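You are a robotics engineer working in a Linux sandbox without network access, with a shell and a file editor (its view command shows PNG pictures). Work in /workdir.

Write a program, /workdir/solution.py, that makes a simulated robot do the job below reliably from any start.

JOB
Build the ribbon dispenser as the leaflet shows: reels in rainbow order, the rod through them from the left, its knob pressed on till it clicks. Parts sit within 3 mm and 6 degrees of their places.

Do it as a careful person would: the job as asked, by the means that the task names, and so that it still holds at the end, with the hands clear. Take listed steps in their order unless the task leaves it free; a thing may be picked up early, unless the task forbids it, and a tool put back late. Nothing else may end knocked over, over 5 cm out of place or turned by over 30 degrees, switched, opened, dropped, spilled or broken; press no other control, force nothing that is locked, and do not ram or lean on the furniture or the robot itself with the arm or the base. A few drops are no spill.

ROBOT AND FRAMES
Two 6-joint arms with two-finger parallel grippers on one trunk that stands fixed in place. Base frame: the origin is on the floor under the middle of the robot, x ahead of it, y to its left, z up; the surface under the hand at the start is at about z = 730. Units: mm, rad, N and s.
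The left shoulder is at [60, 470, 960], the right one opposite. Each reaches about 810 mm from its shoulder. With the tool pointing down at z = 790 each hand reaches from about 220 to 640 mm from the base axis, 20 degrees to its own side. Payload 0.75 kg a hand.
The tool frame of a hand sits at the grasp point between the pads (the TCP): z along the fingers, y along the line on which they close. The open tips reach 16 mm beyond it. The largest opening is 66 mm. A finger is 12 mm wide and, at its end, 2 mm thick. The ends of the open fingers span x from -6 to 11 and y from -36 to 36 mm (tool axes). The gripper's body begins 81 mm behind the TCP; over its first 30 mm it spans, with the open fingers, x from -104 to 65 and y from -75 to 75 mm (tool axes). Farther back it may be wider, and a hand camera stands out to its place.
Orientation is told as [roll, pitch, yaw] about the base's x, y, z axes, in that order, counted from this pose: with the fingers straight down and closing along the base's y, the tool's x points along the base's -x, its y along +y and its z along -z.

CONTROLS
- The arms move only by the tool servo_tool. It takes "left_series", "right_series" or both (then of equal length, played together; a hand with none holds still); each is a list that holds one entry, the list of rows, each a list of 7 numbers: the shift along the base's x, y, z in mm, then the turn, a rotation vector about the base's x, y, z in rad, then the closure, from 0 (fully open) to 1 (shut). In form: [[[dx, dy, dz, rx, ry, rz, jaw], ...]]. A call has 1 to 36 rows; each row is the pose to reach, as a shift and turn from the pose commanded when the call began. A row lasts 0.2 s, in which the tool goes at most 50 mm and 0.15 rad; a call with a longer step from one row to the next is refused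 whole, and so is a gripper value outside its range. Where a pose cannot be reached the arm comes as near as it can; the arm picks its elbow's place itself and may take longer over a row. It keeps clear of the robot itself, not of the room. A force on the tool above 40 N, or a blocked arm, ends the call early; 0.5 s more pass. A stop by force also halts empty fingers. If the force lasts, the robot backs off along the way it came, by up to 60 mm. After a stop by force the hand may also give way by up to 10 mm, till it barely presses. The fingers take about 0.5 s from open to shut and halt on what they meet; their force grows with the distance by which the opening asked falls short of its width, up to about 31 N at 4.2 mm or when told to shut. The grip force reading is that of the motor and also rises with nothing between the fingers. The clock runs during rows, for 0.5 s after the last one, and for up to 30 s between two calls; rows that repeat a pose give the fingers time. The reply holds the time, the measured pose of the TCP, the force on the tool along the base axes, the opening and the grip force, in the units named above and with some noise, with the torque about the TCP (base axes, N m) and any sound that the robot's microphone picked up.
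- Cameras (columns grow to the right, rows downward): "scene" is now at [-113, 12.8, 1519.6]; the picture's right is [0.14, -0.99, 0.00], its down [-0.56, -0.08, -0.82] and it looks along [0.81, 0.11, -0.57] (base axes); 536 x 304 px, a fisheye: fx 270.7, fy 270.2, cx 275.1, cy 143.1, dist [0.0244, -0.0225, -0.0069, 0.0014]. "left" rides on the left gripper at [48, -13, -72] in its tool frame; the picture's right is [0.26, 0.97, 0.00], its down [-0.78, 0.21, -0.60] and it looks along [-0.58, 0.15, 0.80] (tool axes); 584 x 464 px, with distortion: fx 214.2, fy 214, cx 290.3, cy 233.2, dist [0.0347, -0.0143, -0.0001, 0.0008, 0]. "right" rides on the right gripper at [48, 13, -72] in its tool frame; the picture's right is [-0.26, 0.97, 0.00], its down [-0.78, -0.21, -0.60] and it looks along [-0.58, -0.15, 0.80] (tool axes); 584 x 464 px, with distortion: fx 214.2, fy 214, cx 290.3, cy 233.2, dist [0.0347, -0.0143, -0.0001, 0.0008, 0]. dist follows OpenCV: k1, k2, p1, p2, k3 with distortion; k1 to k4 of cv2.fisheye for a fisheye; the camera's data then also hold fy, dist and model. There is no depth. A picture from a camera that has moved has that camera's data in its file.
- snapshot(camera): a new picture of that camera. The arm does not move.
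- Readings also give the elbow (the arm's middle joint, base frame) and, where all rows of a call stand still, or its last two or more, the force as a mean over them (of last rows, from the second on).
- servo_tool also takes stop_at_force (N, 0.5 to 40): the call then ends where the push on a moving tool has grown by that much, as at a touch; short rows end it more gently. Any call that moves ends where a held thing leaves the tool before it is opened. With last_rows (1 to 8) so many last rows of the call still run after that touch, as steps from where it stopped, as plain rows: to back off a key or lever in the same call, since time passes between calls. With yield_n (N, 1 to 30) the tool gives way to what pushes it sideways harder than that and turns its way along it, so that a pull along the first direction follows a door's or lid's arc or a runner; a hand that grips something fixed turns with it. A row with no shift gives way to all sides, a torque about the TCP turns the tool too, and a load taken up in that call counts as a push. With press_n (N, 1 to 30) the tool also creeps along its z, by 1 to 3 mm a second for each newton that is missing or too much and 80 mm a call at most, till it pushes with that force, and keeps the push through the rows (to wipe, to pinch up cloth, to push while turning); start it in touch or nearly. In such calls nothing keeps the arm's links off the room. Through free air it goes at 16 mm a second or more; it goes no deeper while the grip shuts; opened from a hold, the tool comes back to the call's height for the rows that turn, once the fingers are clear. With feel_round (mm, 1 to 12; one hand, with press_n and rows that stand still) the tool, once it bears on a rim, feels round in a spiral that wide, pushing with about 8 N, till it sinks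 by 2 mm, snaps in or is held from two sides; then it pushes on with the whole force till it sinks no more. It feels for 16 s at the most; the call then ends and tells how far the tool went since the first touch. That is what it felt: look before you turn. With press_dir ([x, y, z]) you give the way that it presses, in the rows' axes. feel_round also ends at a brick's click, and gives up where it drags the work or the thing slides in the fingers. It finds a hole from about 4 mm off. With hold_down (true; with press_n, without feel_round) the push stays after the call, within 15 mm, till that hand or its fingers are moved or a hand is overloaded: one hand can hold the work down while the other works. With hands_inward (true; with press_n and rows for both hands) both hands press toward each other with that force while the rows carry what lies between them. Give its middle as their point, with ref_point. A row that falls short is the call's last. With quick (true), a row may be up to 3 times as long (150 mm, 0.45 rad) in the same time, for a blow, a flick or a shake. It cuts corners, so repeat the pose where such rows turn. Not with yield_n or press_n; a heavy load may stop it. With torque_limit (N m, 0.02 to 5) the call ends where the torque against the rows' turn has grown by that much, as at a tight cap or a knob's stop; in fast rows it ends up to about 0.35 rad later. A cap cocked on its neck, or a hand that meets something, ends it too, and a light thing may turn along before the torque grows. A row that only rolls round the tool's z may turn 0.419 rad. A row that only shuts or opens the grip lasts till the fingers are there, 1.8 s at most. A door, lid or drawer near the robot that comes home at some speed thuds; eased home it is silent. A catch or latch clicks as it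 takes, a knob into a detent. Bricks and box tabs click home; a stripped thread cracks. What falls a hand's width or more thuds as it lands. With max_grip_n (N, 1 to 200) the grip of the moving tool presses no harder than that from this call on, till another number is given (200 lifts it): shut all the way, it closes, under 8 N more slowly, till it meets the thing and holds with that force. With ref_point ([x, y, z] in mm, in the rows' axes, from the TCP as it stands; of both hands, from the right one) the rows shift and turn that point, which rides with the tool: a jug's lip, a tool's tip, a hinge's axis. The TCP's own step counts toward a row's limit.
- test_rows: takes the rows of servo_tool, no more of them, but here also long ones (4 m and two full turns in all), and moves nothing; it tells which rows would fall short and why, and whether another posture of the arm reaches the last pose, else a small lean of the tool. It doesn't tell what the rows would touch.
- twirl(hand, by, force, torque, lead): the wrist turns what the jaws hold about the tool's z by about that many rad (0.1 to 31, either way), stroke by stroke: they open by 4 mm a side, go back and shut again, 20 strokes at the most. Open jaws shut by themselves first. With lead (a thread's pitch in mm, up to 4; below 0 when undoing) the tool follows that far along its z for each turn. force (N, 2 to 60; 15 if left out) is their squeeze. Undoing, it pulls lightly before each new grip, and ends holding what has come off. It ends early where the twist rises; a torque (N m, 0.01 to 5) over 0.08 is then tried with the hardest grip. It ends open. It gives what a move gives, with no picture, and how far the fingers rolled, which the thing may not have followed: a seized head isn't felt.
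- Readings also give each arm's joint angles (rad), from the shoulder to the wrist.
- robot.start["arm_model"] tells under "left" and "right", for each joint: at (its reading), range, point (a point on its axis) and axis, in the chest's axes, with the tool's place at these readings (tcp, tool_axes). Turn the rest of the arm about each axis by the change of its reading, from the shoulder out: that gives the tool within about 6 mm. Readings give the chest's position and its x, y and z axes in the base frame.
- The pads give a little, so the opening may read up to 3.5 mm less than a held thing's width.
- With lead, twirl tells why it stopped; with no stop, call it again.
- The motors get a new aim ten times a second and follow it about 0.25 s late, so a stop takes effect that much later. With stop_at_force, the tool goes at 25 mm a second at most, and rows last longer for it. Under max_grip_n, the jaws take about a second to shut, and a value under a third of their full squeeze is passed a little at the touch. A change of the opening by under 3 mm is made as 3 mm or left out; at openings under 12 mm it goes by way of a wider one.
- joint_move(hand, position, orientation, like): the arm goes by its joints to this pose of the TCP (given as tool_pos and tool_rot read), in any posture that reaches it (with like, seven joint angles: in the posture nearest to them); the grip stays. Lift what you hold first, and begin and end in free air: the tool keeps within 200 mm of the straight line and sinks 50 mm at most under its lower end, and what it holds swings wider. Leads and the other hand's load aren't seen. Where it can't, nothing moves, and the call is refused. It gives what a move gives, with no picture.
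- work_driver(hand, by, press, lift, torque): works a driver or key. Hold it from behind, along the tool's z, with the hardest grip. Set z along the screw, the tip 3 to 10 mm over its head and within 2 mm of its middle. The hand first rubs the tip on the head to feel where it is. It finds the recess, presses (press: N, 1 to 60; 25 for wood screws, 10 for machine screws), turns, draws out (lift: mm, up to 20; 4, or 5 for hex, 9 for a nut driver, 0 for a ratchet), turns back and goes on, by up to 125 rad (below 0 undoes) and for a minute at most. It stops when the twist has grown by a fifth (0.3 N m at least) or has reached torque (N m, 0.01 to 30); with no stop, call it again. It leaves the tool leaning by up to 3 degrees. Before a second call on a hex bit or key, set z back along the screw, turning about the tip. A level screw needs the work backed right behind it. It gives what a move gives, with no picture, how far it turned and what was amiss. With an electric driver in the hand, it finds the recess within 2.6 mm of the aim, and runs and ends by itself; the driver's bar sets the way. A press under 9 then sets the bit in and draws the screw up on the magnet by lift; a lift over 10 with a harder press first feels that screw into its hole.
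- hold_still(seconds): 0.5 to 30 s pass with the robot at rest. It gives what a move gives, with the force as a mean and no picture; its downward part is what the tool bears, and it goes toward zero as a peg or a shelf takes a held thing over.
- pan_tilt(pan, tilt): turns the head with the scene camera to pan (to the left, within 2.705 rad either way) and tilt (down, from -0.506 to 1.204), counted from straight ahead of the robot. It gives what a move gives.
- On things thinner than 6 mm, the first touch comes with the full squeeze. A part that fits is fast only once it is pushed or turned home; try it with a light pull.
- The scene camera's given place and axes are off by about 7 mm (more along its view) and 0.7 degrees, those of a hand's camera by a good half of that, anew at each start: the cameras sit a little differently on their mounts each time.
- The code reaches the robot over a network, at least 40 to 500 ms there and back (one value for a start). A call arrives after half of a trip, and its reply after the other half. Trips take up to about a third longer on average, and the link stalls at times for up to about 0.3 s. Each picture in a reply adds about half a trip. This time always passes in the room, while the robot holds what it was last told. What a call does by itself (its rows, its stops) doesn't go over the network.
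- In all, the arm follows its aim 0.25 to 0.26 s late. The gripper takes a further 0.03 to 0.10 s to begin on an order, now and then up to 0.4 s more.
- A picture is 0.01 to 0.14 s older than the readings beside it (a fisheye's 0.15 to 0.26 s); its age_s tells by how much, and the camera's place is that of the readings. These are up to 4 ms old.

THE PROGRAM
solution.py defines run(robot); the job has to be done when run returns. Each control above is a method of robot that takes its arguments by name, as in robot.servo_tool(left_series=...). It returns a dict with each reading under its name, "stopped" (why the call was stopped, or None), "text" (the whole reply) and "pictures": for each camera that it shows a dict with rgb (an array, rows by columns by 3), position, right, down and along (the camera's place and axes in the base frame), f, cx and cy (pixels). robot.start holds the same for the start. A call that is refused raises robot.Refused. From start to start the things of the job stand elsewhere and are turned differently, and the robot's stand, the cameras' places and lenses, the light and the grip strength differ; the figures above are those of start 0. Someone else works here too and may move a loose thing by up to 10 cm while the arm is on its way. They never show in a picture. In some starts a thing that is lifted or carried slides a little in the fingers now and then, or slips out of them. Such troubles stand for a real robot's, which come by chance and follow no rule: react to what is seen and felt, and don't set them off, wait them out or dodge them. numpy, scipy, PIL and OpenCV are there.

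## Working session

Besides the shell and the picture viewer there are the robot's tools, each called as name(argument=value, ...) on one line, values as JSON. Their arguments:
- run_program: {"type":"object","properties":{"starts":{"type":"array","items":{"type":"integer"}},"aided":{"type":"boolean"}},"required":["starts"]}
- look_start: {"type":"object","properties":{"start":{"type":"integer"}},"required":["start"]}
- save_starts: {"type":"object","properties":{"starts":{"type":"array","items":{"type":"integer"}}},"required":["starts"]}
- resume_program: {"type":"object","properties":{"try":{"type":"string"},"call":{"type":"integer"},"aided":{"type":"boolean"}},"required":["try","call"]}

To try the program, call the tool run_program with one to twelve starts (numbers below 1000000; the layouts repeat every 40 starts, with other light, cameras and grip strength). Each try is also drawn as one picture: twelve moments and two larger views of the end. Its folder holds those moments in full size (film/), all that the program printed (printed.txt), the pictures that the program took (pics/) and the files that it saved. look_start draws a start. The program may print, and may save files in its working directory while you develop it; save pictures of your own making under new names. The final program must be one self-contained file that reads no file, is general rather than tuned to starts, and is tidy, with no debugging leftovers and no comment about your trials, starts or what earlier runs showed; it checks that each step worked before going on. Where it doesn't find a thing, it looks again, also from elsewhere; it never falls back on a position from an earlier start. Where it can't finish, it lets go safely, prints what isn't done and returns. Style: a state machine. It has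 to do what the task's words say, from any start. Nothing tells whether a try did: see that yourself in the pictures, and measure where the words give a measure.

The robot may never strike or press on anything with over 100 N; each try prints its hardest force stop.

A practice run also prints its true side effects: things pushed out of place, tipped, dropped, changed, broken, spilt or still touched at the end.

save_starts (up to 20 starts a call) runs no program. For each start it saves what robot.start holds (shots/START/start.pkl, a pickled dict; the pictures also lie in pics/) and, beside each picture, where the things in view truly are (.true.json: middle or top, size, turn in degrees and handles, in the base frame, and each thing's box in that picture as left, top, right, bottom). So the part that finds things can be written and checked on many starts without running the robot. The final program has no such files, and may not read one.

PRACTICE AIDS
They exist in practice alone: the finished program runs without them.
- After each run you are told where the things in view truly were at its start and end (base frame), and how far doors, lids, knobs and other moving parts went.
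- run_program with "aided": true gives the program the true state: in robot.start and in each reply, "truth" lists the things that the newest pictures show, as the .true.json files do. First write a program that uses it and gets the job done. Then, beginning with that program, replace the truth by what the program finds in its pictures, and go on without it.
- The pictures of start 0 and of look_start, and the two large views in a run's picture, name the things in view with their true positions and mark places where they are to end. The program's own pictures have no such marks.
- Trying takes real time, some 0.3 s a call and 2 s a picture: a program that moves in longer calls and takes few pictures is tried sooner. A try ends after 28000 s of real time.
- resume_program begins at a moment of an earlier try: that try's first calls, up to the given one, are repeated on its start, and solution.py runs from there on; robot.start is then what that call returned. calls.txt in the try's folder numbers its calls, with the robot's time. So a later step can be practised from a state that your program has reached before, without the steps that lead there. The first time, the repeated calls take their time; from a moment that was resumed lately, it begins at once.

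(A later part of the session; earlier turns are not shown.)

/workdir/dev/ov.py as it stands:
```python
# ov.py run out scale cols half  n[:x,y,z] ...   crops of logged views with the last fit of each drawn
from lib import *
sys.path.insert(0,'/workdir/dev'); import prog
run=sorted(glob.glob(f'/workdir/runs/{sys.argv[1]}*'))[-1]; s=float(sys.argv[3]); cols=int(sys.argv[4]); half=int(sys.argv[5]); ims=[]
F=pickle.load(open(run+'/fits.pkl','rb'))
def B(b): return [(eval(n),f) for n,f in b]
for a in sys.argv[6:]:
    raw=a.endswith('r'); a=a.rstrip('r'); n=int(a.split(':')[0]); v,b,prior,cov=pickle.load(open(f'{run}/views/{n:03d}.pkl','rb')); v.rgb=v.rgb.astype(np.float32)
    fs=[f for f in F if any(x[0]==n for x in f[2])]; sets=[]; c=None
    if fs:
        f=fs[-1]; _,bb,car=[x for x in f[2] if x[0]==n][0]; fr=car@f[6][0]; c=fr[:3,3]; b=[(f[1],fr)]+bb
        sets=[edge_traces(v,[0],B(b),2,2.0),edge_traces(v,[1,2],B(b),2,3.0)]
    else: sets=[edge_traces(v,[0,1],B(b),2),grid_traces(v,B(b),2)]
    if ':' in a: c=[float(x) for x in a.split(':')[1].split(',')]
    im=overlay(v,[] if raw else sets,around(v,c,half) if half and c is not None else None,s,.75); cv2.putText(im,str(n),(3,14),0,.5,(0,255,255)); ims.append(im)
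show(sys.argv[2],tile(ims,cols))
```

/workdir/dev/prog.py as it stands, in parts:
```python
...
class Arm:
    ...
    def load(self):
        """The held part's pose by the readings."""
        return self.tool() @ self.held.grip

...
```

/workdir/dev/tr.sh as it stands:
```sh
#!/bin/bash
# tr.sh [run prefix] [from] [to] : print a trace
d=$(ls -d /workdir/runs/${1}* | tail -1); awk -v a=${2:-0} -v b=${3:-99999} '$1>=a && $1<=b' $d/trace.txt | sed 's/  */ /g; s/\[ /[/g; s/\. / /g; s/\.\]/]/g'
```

```bash
cd /workdir/dev; ./tr.sh 023
```

```text
242 0 STATE prepare knob
242 0 plan right 1.8 take [0 5 -9] cam [0 9 5] leave [1 5 -9] cam [-1 9 5] [-0.2 -82.9 43.5] tcp [0 -17.8 10 ] 0.1s
242 0 STATE take knob
244 534 move l 47 at [-169.3 465.1 253.1] err [-0.1 0.6 0.3 0.1 0 0.1] F [3 0 0]
245 541 move r 29 at [-129.2 -273.6 64.8] err [-0.6 -0 0.5 -0.1 0.1 -0.4] F [-1 1 2]
246 541 cam 0.49 0.58 [1.3 -0.3 0.4 0 0.1 -0 ] 0.1s
246 541 fit KNOB 14 0.36 [0.2 1.1 -0 0.3 0 0.4] sd [0.4 0.3 0.5 1.4 0 2.3]
246 541 colour 0.90
247 544 move r 8 at [-129 -247.2 19.8] err [-0.7 0.3 -1 -0.2 -0.1 0.1] F [-3 0 2]
248 544 cam 0.50 0.56 [0.9 -0.3 -0 -0.1 0.4 0 ] 0.1s
248 544 fit KNOB 16 0.42 [0.1 -0.9 0 0.2 0 -0.8] sd [0.3 0.2 0.3 1.4 0 1.7]
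248 544 colour 0.89
249 546 jaw r 0 20.7
250 546 cam 0.50 0.53 [1.1 0 0.2 -0 0.4 0 ] 0.1s
250 546 fit KNOB 18 0.65 [0 -0.3 0.2 -0.7 0 0.1] sd [0.4 0.2 0.4 1.6 0 1.3]
251 548 move r 7 at [-128.9 -246.4 55.8] err [0.1 1 0.9 0.2 -0 -0.3] F [3 1 -2]
252 548 cam 0.46 0.58 [1.1 -0 0.1 0 0.2 0 ] 0.1s
252 548 fit KNOB 18 0.67 [0.1 -0.2 -0.2 0.2 -0.4 -0.3] sd [0.3 0.4 0.5 0.7 1.7 1.2]
252 548 fit KNOB 18 0.69 [0.2 -0.1 -0.5 0.1 -0.7 -0.2] sd [0.5 0.4 0.7 0.7 2.5 1.3]
252 548 STATE press_knob knob
253 553 move r 19 at [-1 -130.6 79.8] err [0.1 -1 -0.4 0.1 0.2 -0.3] F [-3 -2 2]
254 553 cam 0.64 0.55 [0.3 -0.4 0.4 0.1 -0.1 -0 ] 0.1s
254 553 fit BASE 108 0.69 [-0.1 0.1 0 0.1 -0 0 ] sd [0.1 0.2 0.3 0.2 0.8 0.1]
254 553 fit KNOB 19 0.69 [0 0 -0 -0.1 -0.1 0.1] sd [0.4 0.3 0.5 0.6 1.8 1.1]
254 553 fit KNOB 19 0.70 [0 0 -0 -0.1 -0.2 0.1] sd [0.5 0.4 0.7 0.7 2.4 1.2]
254 553 plan left 1.2 take [-0 -5 -9] cam [-0 -9 5] leave [-0 -5 -9] cam [-0 -9 5] [0.1 82.4 42.2] tcp [0 16.8 8.2] 0.1s
256 565 move l 48 at [1.8 123.5 94.8] err [1 -0.6 1 -0.3 -0.2 0.5] F [-5 4 0]
257 565 cam 0.52 0.57 [-0.9 0.4 -0.3 -0.1 -0 0 ] 0.2s
257 565 fit ROD 16 0.47 [-0.3 0.2 -0 0 -0 0.6] sd [0.4 0.2 0.5 1.2 0 1.9]
257 565 colour 0.87
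258 568 move l 8 at [-0 100.4 50.4] err [0.1 1 -0.1 -0.2 0.1 0.1] F [-5 3 1]
259 568 cam 0.58 0.58 [-0.9 0.5 -0.1 -0.1 -0.1 -0 ] 0.1s
259 568 fit ROD 17 0.43 [-0.1 -0.1 0 0.1 -0 0 ] sd [0.3 0.2 0.3 1.2 0 1.6]
259 568 colour 0.74
260 569 jaw l 0 20.5
261 569 cam 0.60 0.56 [-0.7 0.2 0 -0.1 -0.1 -0 ] 0.1s
261 569 fit ROD 14 0.44 [-0.2 -0.3 0.1 0.1 -0 0 ] sd [0.4 0.2 0.5 1.4 0 1.4]
261 569 STATE enter_knob knob
262 571 press l err [-0.3 -1.7 0.6 -0.3 -0.1 0 ] want [0 -2 -1] F [0 2 2]
263 571 cam 0.64 0.56 [0.2 -0.2 0.2 0 -0.1 0 ] 0.2s
263 571 fit ROD 12 0.54 [-0.2 0.9 0.2 -0.1 -0 -0.1] sd [0.6 0.3 0.7 0.3 0 0.2]
263 571 tip [-1.1 -94.8 43 ] [-0.4 -95.7 42.6]
264 574 move r 7 at [-1 -126.5 51.9] err [0.9 -0 0.2 0.1 -0 -0.4] F [-2 -1 1]
265 574 cam 0.63 0.57 [0.1 -0.1 0.2 0 -0.1 -0 ] 0.1s
265 574 fit KNOB 20 0.75 [0 -0 -0.2 0.1 -0.2 -0.1] sd [0.4 0.3 0.5 0.6 1.7 1.1]
265 574 fit KNOB 20 0.76 [0.1 -0 -0.4 0.1 -0.2 -0.1] sd [0.5 0.4 0.7 0.7 2.3 1.2]
266 576 move r 4 at [-2.9 -115.5 50.4] err [-1 -0.6 -1 -0.1 0.1 -0.1] F [-3 -1 1]
266 576 aim short 0.6 beside 1.4 trim [0.6 0 0.6 0.1 0 0.1]
267 577 move r 4 at [-2.5 -114.7 50.8] err [-1.2 0.2 -1.2 -0.1 0.2 0 ] F [-3 -2 2]
267 577 aim short -0.2 beside 0.9 trim [1 0 1 0.1 0 0 ]
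268 579 move r 4 at [-1.7 -115.6 51.1] err [-0.8 -0.6 -1.3 -0.1 0.2 -0 ] F [-3 -1 2]
268 579 aim short 0.7 beside 0.4 trim [0.9 0 1.2 0.1 0 0 ]
269 581 move r 4 at [-1 -103.9 52.5] err [0.1 -1 -0.1 -0.2 -0.1 -0 ] F [-2 -2 2]
269 581 aim short 1.1 beside 1.4 trim [0.3 0 0.6 0.1 0 0 ]
270 581 cam 0.65 0.58 [-0.2 0.1 -0.1 -0 -0 -0 ] 0.1s
270 581 fit KNOB 17 0.68 [0 -0.1 -0.1 0.1 0.5 -0.2] sd [0.4 0.3 0.5 0.7 1.8 1.2]
270 581 fit KNOB 17 0.68 [0.1 -0.1 -0.2 0.2 1 -0.3] sd [0.5 0.4 0.7 0.8 2.4 1.3]
270 581 knob [-0.4 -87.3 43.9]
270 581 STATE squeeze knob
271 581 cam 0.61 0.55 [-0.8 0.4 0.1 -0 -0.1 0 ] 0.1s
272 581 cam 0.66 0.58 [-0.2 0.1 -0.1 -0 -0 -0 ] 0.1s
274 583 cam 0.60 0.57 [0 0.2 -0.2 -0 0 0 ] 0.1s
274 583 fit ROD 13 0.64 [0 0 -0.1 -0.1 -0.2 0.1] sd [0.4 0.4 0.5 0.7 1.6 1.2]
274 583 fit ROD 14 0.62 [0.1 -0 -0.2 -0.1 -0.4 0.1] sd [0.8 0.4 1 0.7 2.5 1.2]
274 583 3 left moved [0 0.1 -0.2 -0 0 0 ] flex [0.6 -0.2 -0 -0.1 0 -0 ] F [-3.5, 6.0, 4.1] part [-1.2 80.3 42.8]
275 583 cam 0.65 0.58 [0.1 0.1 -0.3 0 -0.1 -0.1] 0.1s
275 583 fit KNOB 17 0.65 [0 -0 0 -0 0.2 -0 ] sd [0.4 0.4 0.5 0.7 1.8 1.3]
275 583 fit KNOB 17 0.66 [0 -0 0 -0 0.4 0 ] sd [0.5 0.4 0.7 0.8 2.5 1.4]
275 583 3 right moved [0.3 0.2 -0.4 0 -0.1 -0.1] flex [0.5 -0.3 -0.4 -0.1 -0 0 ] F [-0.6, -3.6, 0.9] part [-0.2 -87.1 43.6]
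277 586 cam 0.59 0.56 [-0 0 0 -0 -0.1 -0.1] 0.1s
277 586 fit ROD 13 0.63 [0 -0 0 0.1 -0.1 -0.1] sd [0.5 0.4 0.6 0.7 1.7 1.1]
277 586 fit ROD 13 0.63 [0 -0 0 0.1 -0.2 -0.2] sd [0.8 0.4 1.1 0.7 2.6 1.2]
277 586 6 left moved [0.1 0.1 -0.1 -0.1 -0.1 -0.1] flex [0.5 -0.2 -0 -0.1 0.1 0 ] F [-2.6, 8.1, 2.9] part [-1.1 80.3 42.8]
278 586 cam 0.66 0.57 [-0.4 0.5 -0.3 -0.2 -0 0.1] 0.1s
278 586 fit KNOB 17 0.67 [0 0 -0 -0.1 0.2 0.2] sd [0.4 0.4 0.5 0.7 1.8 1.3]
278 586 fit KNOB 17 0.67 [0 0 -0 -0.1 0.3 0.2] sd [0.5 0.4 0.7 0.8 2.4 1.4]
278 586 6 right moved [-0.1 0.3 -0.6 -0.2 -0.1 0 ] flex [-0.2 0.2 -0.5 -0.1 0 0.1] F [-1.6, -7.3, 0.9] part [-0.5 -87 43.3]
280 588 cam 0.56 0.57 [0.3 -0.1 0.4 0 -0.2 -0 ] 0.1s
280 588 fit ROD 13 0.62 [0.1 0 -0.1 -0 0.1 0.1] sd [0.5 0.4 0.7 0.7 1.8 1.1]
280 588 fit ROD 13 0.61 [0.2 -0.1 -0.3 -0 0.1 0 ] sd [0.8 0.4 1 0.7 2.5 1.2]
280 588 9 left moved [0.7 0.1 0.3 -0 -0.2 -0.1] flex [0.6 -0.1 -0.1 -0 0 -0.1] F [1.6, 8.2, -0.7] part [-0.5 80.2 43.4]
281 588 cam 0.67 0.58 [0.1 0 0.3 -0 -0.1 0.2] 0.1s
281 588 fit KNOB 17 0.68 [0 -0 -0 0.1 0.1 -0.2] sd [0.4 0.4 0.5 0.7 1.8 1.3]
281 588 fit KNOB 17 0.68 [0 -0 -0.1 0.1 0.1 -0.2] sd [0.5 0.4 0.7 0.8 2.4 1.4]
281 588 9 right moved [0.1 0.3 -0.4 -0.2 -0.2 0.2] flex [0.2 0 -0.3 -0 0 0 ] F [-1.0, -8.7, -1.1] part [-0.4 -87 43.6]
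283 590 cam 0.58 0.56 [0.2 -0.2 -0.1 0.1 -0.1 0.1] 0.2s
283 590 fit ROD 13 0.64 [-0 -0 -0 -0 0.1 0.1] sd [0.6 0.3 0.8 0.6 1.9 1.1]
283 590 fit ROD 13 0.65 [-0.1 -0 0 0 0.1 -0 ] sd [0.8 0.4 1.1 0.8 2.6 1.3]
283 590 12 left moved [1.1 0.1 0.1 0.1 -0.4 0 ] flex [-0.1 -0.8 0.2 -0.1 0.1 -0.1] F [2.5, 10.5, -2.2] part [-0.1 80.3 43.2]
284 590 cam 0.67 0.57 [0.2 0.6 0.7 -0.1 -0.2 0.3] 0.2s
284 590 fit KNOB 16 0.65 [-0.2 0 -0 0 -0.1 -0.1] sd [0.4 0.4 0.6 0.7 1.9 1.3]
284 590 fit KNOB 17 0.70 [-0.5 -0 0.1 0.1 -0.6 -0.1] sd [0.6 0.4 0.7 0.8 2.5 1.4]
284 590 12 right moved [0.6 0.8 0.4 -0.3 -0.4 0.5] flex [-0.1 -0.1 -0.5 -0.1 0.1 0.1] F [2.9, -9.2, -2.0] part [0.1 -86.7 44.2]
286 593 cam 0.57 0.56 [-0.3 -0.2 -0.1 0 -0.1 -0.2] 0.1s
286 593 fit ROD 13 0.64 [0 0 -0.1 -0.1 0.1 0.2] sd [0.6 0.3 0.8 0.7 1.9 1.1]
286 593 fit ROD 14 0.65 [0.1 0 -0.2 -0.1 0.2 0.2] sd [0.8 0.4 1.1 0.7 2.5 1.3]
286 593 15 left moved [0.9 -0.1 0 0.1 -0.4 -0.1] flex [-0.1 -0.5 -0 -0.1 0.2 0 ] F [2.4, 10.5, -2.1] part [-0.3 80.2 43.2]
287 593 cam 0.67 0.57 [0.1 0 -0.1 -0.1 0 -0.1] 0.1s
287 593 fit KNOB 17 0.70 [-0.1 -0 0 0 -0.4 -0.1] sd [0.4 0.4 0.6 0.7 1.9 1.3]
287 593 fit KNOB 17 0.71 [-0.2 -0 0.1 0.1 -0.9 -0.1] sd [0.6 0.4 0.7 0.8 2.5 1.4]
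287 593 15 right moved [0.7 0.7 0.2 -0.3 -0.4 0.4] flex [0.2 1.1 0.2 0 -0 0.1] F [4.9, -9.5, -2.3] part [0.2 -86.9 43.9]
288 595 SOUND ['heard: snap']
289 595 cam 0.60 0.57 [-0.4 -0.2 -0.1 0 0.3 0.1] 0.1s
289 595 fit ROD 12 0.58 [0 -0.1 -0.2 0.1 0.3 -0.2] sd [0.7 0.4 0.9 0.7 2.1 1.2]
289 595 fit ROD 12 0.60 [-0.1 -0 -0.1 0.2 0.3 -0.3] sd [0.9 0.4 1.2 0.8 2.7 1.4]
289 595 18 left moved [-0 -0.2 0 0.2 -0.1 -0 ] flex [0.2 -0.2 -0.1 -0 0.1 -0 ] F [-0.1, 15.3, -2.6] part [-1.2 80.1 43.4]
290 595 cam 0.66 0.57 [-0.3 0.8 0.1 0.1 0.2 -0.3] 0.2s
290 595 fit KNOB 17 0.71 [-0 -0 -0 0 -0.2 -0.1] sd [0.5 0.3 0.6 0.7 2 1.2]
290 595 fit KNOB 17 0.71 [-0.1 -0 0 0 -0.4 -0.1] sd [0.7 0.4 0.8 0.8 2.8 1.3]
290 595 18 right moved [0.1 1.7 0.3 -0.2 -0.2 0.1] flex [0.2 1.2 0.2 0 -0 0 ] F [1.8, -14.0, -1.9] part [-0.4 -86 44 ]
292 598 cam 0.55 0.56 [0.8 -0.3 1.3 -0 -0.6 -0.3] 0.1s
292 598 fit ROD 11 0.51 [0.1 -0.1 -0.6 -0 -0.1 0.1] sd [0.6 0.4 0.9 0.7 2.3 1.2]
292 598 fit ROD 13 0.63 [0.3 -0 -1.1 -0.1 0.6 0.2] sd [0.9 0.4 1.2 0.7 2.8 1.3]
292 598 21 left moved [1.8 -0.5 1.2 0.1 -0.7 -0.3] flex [0.2 -0.4 0.1 -0.1 0.1 -0.1] F [3.3, 16.4, -2.3] part [0.7 80.2 45.7]
293 598 cam 0.67 0.57 [0 0.3 0 -0 -0.1 -0 ] 0.1s
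293 598 fit KNOB 14 0.65 [-0.1 0 -0.1 -0.1 -0 0.2] sd [0.5 0.4 0.6 0.7 2.3 1.2]
293 598 fit KNOB 14 0.67 [-0.1 0 -0.2 -0.1 -0 0.1] sd [0.7 0.4 0.9 0.8 3.1 1.4]
293 598 21 right moved [0.2 1.9 0.3 -0.3 -0.3 0.1] flex [0.1 0.8 0.1 -0 0 0.1] F [0.0, -18.6, -0.7] part [-0.2 -85.8 44.1]
295 600 cam 0.55 0.57 [-1.5 -1.9 0.2 -0.1 0 -0.1] 0.1s
295 600 fit ROD 0 0.01 [-0 0 -0 -0 -0.1 0 ] sd [1.3 0.6 1.7 1.1 3.9 1.8]
295 600 fit ROD 18 0.59 [-2.1 -0.4 -4.1 0.2 0.1 -0.3] sd [1 0.4 1.2 0.7 3.1 1.2]
295 600 24 left moved [0.3 -2.6 1.4 -0 -0.7 -0.4] flex [-0.3 -0.8 0.1 -0 0.1 -0.1] F [3.2, 16.6, -1.2] part [-0.5 82 48.4]
296 600 cam 0.65 0.56 [-1.5 2.6 0.4 0.1 -0.1 0.3] 0.2s
296 600 fit KNOB 12 0.54 [0.1 0.1 -0.3 -0.1 0.7 0.2] sd [0.6 0.4 0.7 0.8 2.3 1.3]
296 600 fit KNOB 12 0.57 [0 0.1 -0.3 -0.1 0.9 0.1] sd [1 0.5 1.2 1 2.8 1.6]
296 600 24 right moved [-1.1 4.6 0.7 -0.2 -0.3 0.4] flex [0.5 0.6 0.3 -0 0 0.1] F [0.7, -18.1, -0.8] part [-1.6 -83.2 44.8]
297 602 STOPPED stopped in row 3 (left hand): the arm was blocked (hand on something outside); the commanded pose is now the measured one
297 602 PRINT stopped in row 3 (left hand): the arm was blocked (hand on something outside); the commanded pose is now the measured one
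297 602 STATE finish knob
297 602 END real 122 s
```

```bash
cd /workdir/dev; export OMP_NUM_THREADS=1 OPENBLAS_NUM_THREADS=1; python3 - <<'E'
import pickle,numpy as np
np.set_printoptions(precision=1,suppress=True,linewidth=200)
L=pickle.load(open('/workdir/runs/023_start0/log.pkl','rb'))
tot={h:np.zeros(3) for h in('left','right')}
for n,name,k,r in L:
    if n>=273 and name=='servo_tool':
        for h in tot:
            tot[h]+=k[h+'_series'][0][-1][:3]
            print(n,h[0],'cmd',tot[h],'pos',r[h+'_tool_pos'],'F',r[h+'_force'],'meanF',r.get(h+'_mean force'),'w',r[h+'_gripper_width'],r[h+'_finger_force'],r[h+'_joint angles'])
print(L[-1][3]['text']); print([r['text'] for n,_,_,r in L if n==288][0][-300:])
E
python3 ov.py 023 a 3 4 55 272 290 293 296 271 289 292 295
```

```text
273 l cmd [-2.6 -4.3  0.3] pos [501.8, 46.8, 791.8] F [-3.5, 6.0, 4.1] meanF None w 20.5 31.0 [0.618, 0.92, 0.0, 1.117, 0.632, 0.853, 1.824]
273 r cmd [-7.1  5.8 -2.2] pos [496.6, -154.1, 786.5] F [-0.6, -3.6, 0.9] meanF None w 20.7 31.0 [0.487, 0.686, 0.0, 1.602, 0.738, 0.586, 1.538]
276 l cmd [ -7.1 -13.9   6.8] pos [501.9, 46.7, 791.9] F [-2.6, 8.1, 2.9] meanF None w 20.5 31.5 [0.618, 0.92, 0.0, 1.117, 0.632, 0.853, 1.822]
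276 r cmd [-10.1  14.2   1.1] pos [496.5, -153.8, 786.5] F [-1.6, -7.3, 0.9] meanF None w 20.7 31.4 [0.49, 0.686, 0.0, 1.602, 0.731, 0.586, 1.543]
279 l cmd [-11.5 -23.5  20. ] pos [502.6, 46.5, 792.8] F [1.6, 8.2, -0.7] meanF None w 20.5 30.5 [0.618, 0.92, 0.0, 1.115, 0.628, 0.853, 1.822]
279 r cmd [-13.2  23.    9. ] pos [496.7, -153.7, 786.9] F [-1.0, -8.7, -1.1] meanF None w 20.7 30.7 [0.489, 0.686, 0.0, 1.6, 0.73, 0.588, 1.541]
282 l cmd [-18.  -31.9  27.4] pos [502.9, 46.5, 792.6] F [2.5, 10.5, -2.2] meanF None w 20.5 30.7 [0.62, 0.92, 0.0, 1.114, 0.625, 0.852, 1.827]
282 r cmd [-16.7  31.3  16.9] pos [497.1, -153.2, 787.6] F [2.9, -9.2, -2.0] meanF None w 20.7 31.0 [0.49, 0.686, 0.0, 1.597, 0.724, 0.59, 1.541]
285 l cmd [-26.1 -39.9  29.2] pos [502.6, 46.3, 792.6] F [2.4, 10.5, -2.1] meanF None w 20.7 31.0 [0.62, 0.92, 0.0, 1.115, 0.625, 0.852, 1.826]
285 r cmd [-23.1  38.7  17.4] pos [497.2, -153.0, 787.5] F [4.9, -9.5, -2.3] meanF None w 20.7 30.8 [0.492, 0.686, 0.0, 1.595, 0.724, 0.588, 1.545]
288 l cmd [-32.6 -47.7  31.9] pos [501.5, 46.3, 792.6] F [-0.1, 15.3, -2.6] meanF None w 20.7 30.7 [0.62, 0.92, 0.0, 1.115, 0.625, 0.855, 1.829]
288 r cmd [-27.9  47.1  20. ] pos [496.6, -151.7, 787.7] F [1.8, -14.0, -1.9] meanF None w 20.7 31.4 [0.494, 0.686, 0.0, 1.595, 0.726, 0.588, 1.552]
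291 l cmd [-38.5 -55.2  33.3] pos [503.3, 45.9, 793.9] F [3.3, 16.4, -2.3] meanF None w 20.7 30.8 [0.62, 0.92, 0.0, 1.11, 0.621, 0.853, 1.824]
291 r cmd [-32.6  56.   19.4] pos [496.8, -151.3, 787.7] F [0.0, -18.6, -0.7] meanF None w 20.7 31.2 [0.494, 0.686, 0.0, 1.595, 0.724, 0.588, 1.552]
294 l cmd [-49.2 -61.5  29.2] pos [501.5, 43.7, 794.3] F [3.2, 16.6, -1.2] meanF None w 20.5 31.0 [0.625, 0.92, 0.0, 1.11, 0.623, 0.852, 1.826]
294 r cmd [-37.9  63.1  20.3] pos [495.5, -148.8, 787.8] F [0.7, -18.1, -0.8] meanF None w 20.7 31.2 [0.499, 0.686, 0.0, 1.593, 0.724, 0.588, 1.553]
297 l cmd [-57.7 -70.1  19.1] pos [502.1, 44.2, 793.3] F [-0.7, 1.1, 0.2] meanF None w 20.5 30.3 [0.623, 0.922, 0.0, 1.108, 0.621, 0.853, 1.827]
297 r cmd [-45.2  71.1  12. ] pos [495.3, -148.7, 788.3] F [-1.7, -1.2, -0.7] meanF None w 20.7 31.1 [0.501, 0.684, 0.0, 1.592, 0.714, 0.588, 1.569]
t: 602.1
left_tool_pos: [502.1, 44.2, 793.3]
left_tool_rot: [-0.011, 0.573, 1.557]
left_force: [-0.7, 1.1, 0.2]
left_ft_torque: [-0.02, -0.04, -0.01]
left_gripper_width: 20.5
left_finger_force: 30.3
left_joint angles: [0.623, 0.922, 0.0, 1.108, 0.621, 0.853, 1.827]
left_elbow: [282.9, 309.1, 1094.1]
right_tool_pos: [495.3, -148.7, 788.3]
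right_tool_rot: [0.138, 0.522, -1.581]
right_force: [-1.7, -1.2, -0.7]
right_ft_torque: [0.07, -0.11, -0.11]
right_gripper_width: 20.7
right_finger_force: 31.1
right_joint angles: [0.501, 0.684, 0.0, 1.592, 0.714, 0.588, 1.569]
right_elbow: [267.0, -357.0, 1155.0]
left joints allow a turn about the tool's z of: [4.887, -1.222]
right joints allow a turn about the tool's z of: [1.396, -4.538]
chest position: [-0.0, -0.0, 960.1]
chest axes: [[1.0, 0.0, 0.0], [0.0, 1.0, 0.0], [0.0, 0.0, 1.0]]
head pan, tilt: [0.134, 0.606]
stops so far: 1
stopped in row 3 (left hand): the arm was blocked (hand on something outside); the commanded pose is now the measured one
lbow: [267.9, -358.0, 1155.1]
left joints allow a turn about the tool's z of: [4.887, -1.222]
right joints allow a turn about the tool's z of: [1.396, -4.538]
chest position: [0.1, -0.0, 960.1]
chest axes: [[1.0, 0.0, 0.0], [0.0, 1.0, 0.0], [0.0, 0.0, 1.0]]
head pan, tilt: [0.134, 0.606]
heard: snap
```

View /workdir/v/a.png

```text
read_image /workdir/v/a.png failed: ret.returncode=1, ret.stderr=b'convert: the picture is 7020x2790 pixels; each side may be at most 4096\n'
```

```bash
cd /workdir/dev; export OMP_NUM_THREADS=1 OPENBLAS_NUM_THREADS=1; python3 ov.py 023 a 3 4 50 272:0,-92,43r 290:0,-92,43r 293:0,-92,43r 296:0,-92,43r 271:0,88,43r 289:0,88,43r 292:0,88,43r 295:0,88,43r
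```

```text
(no output)
```

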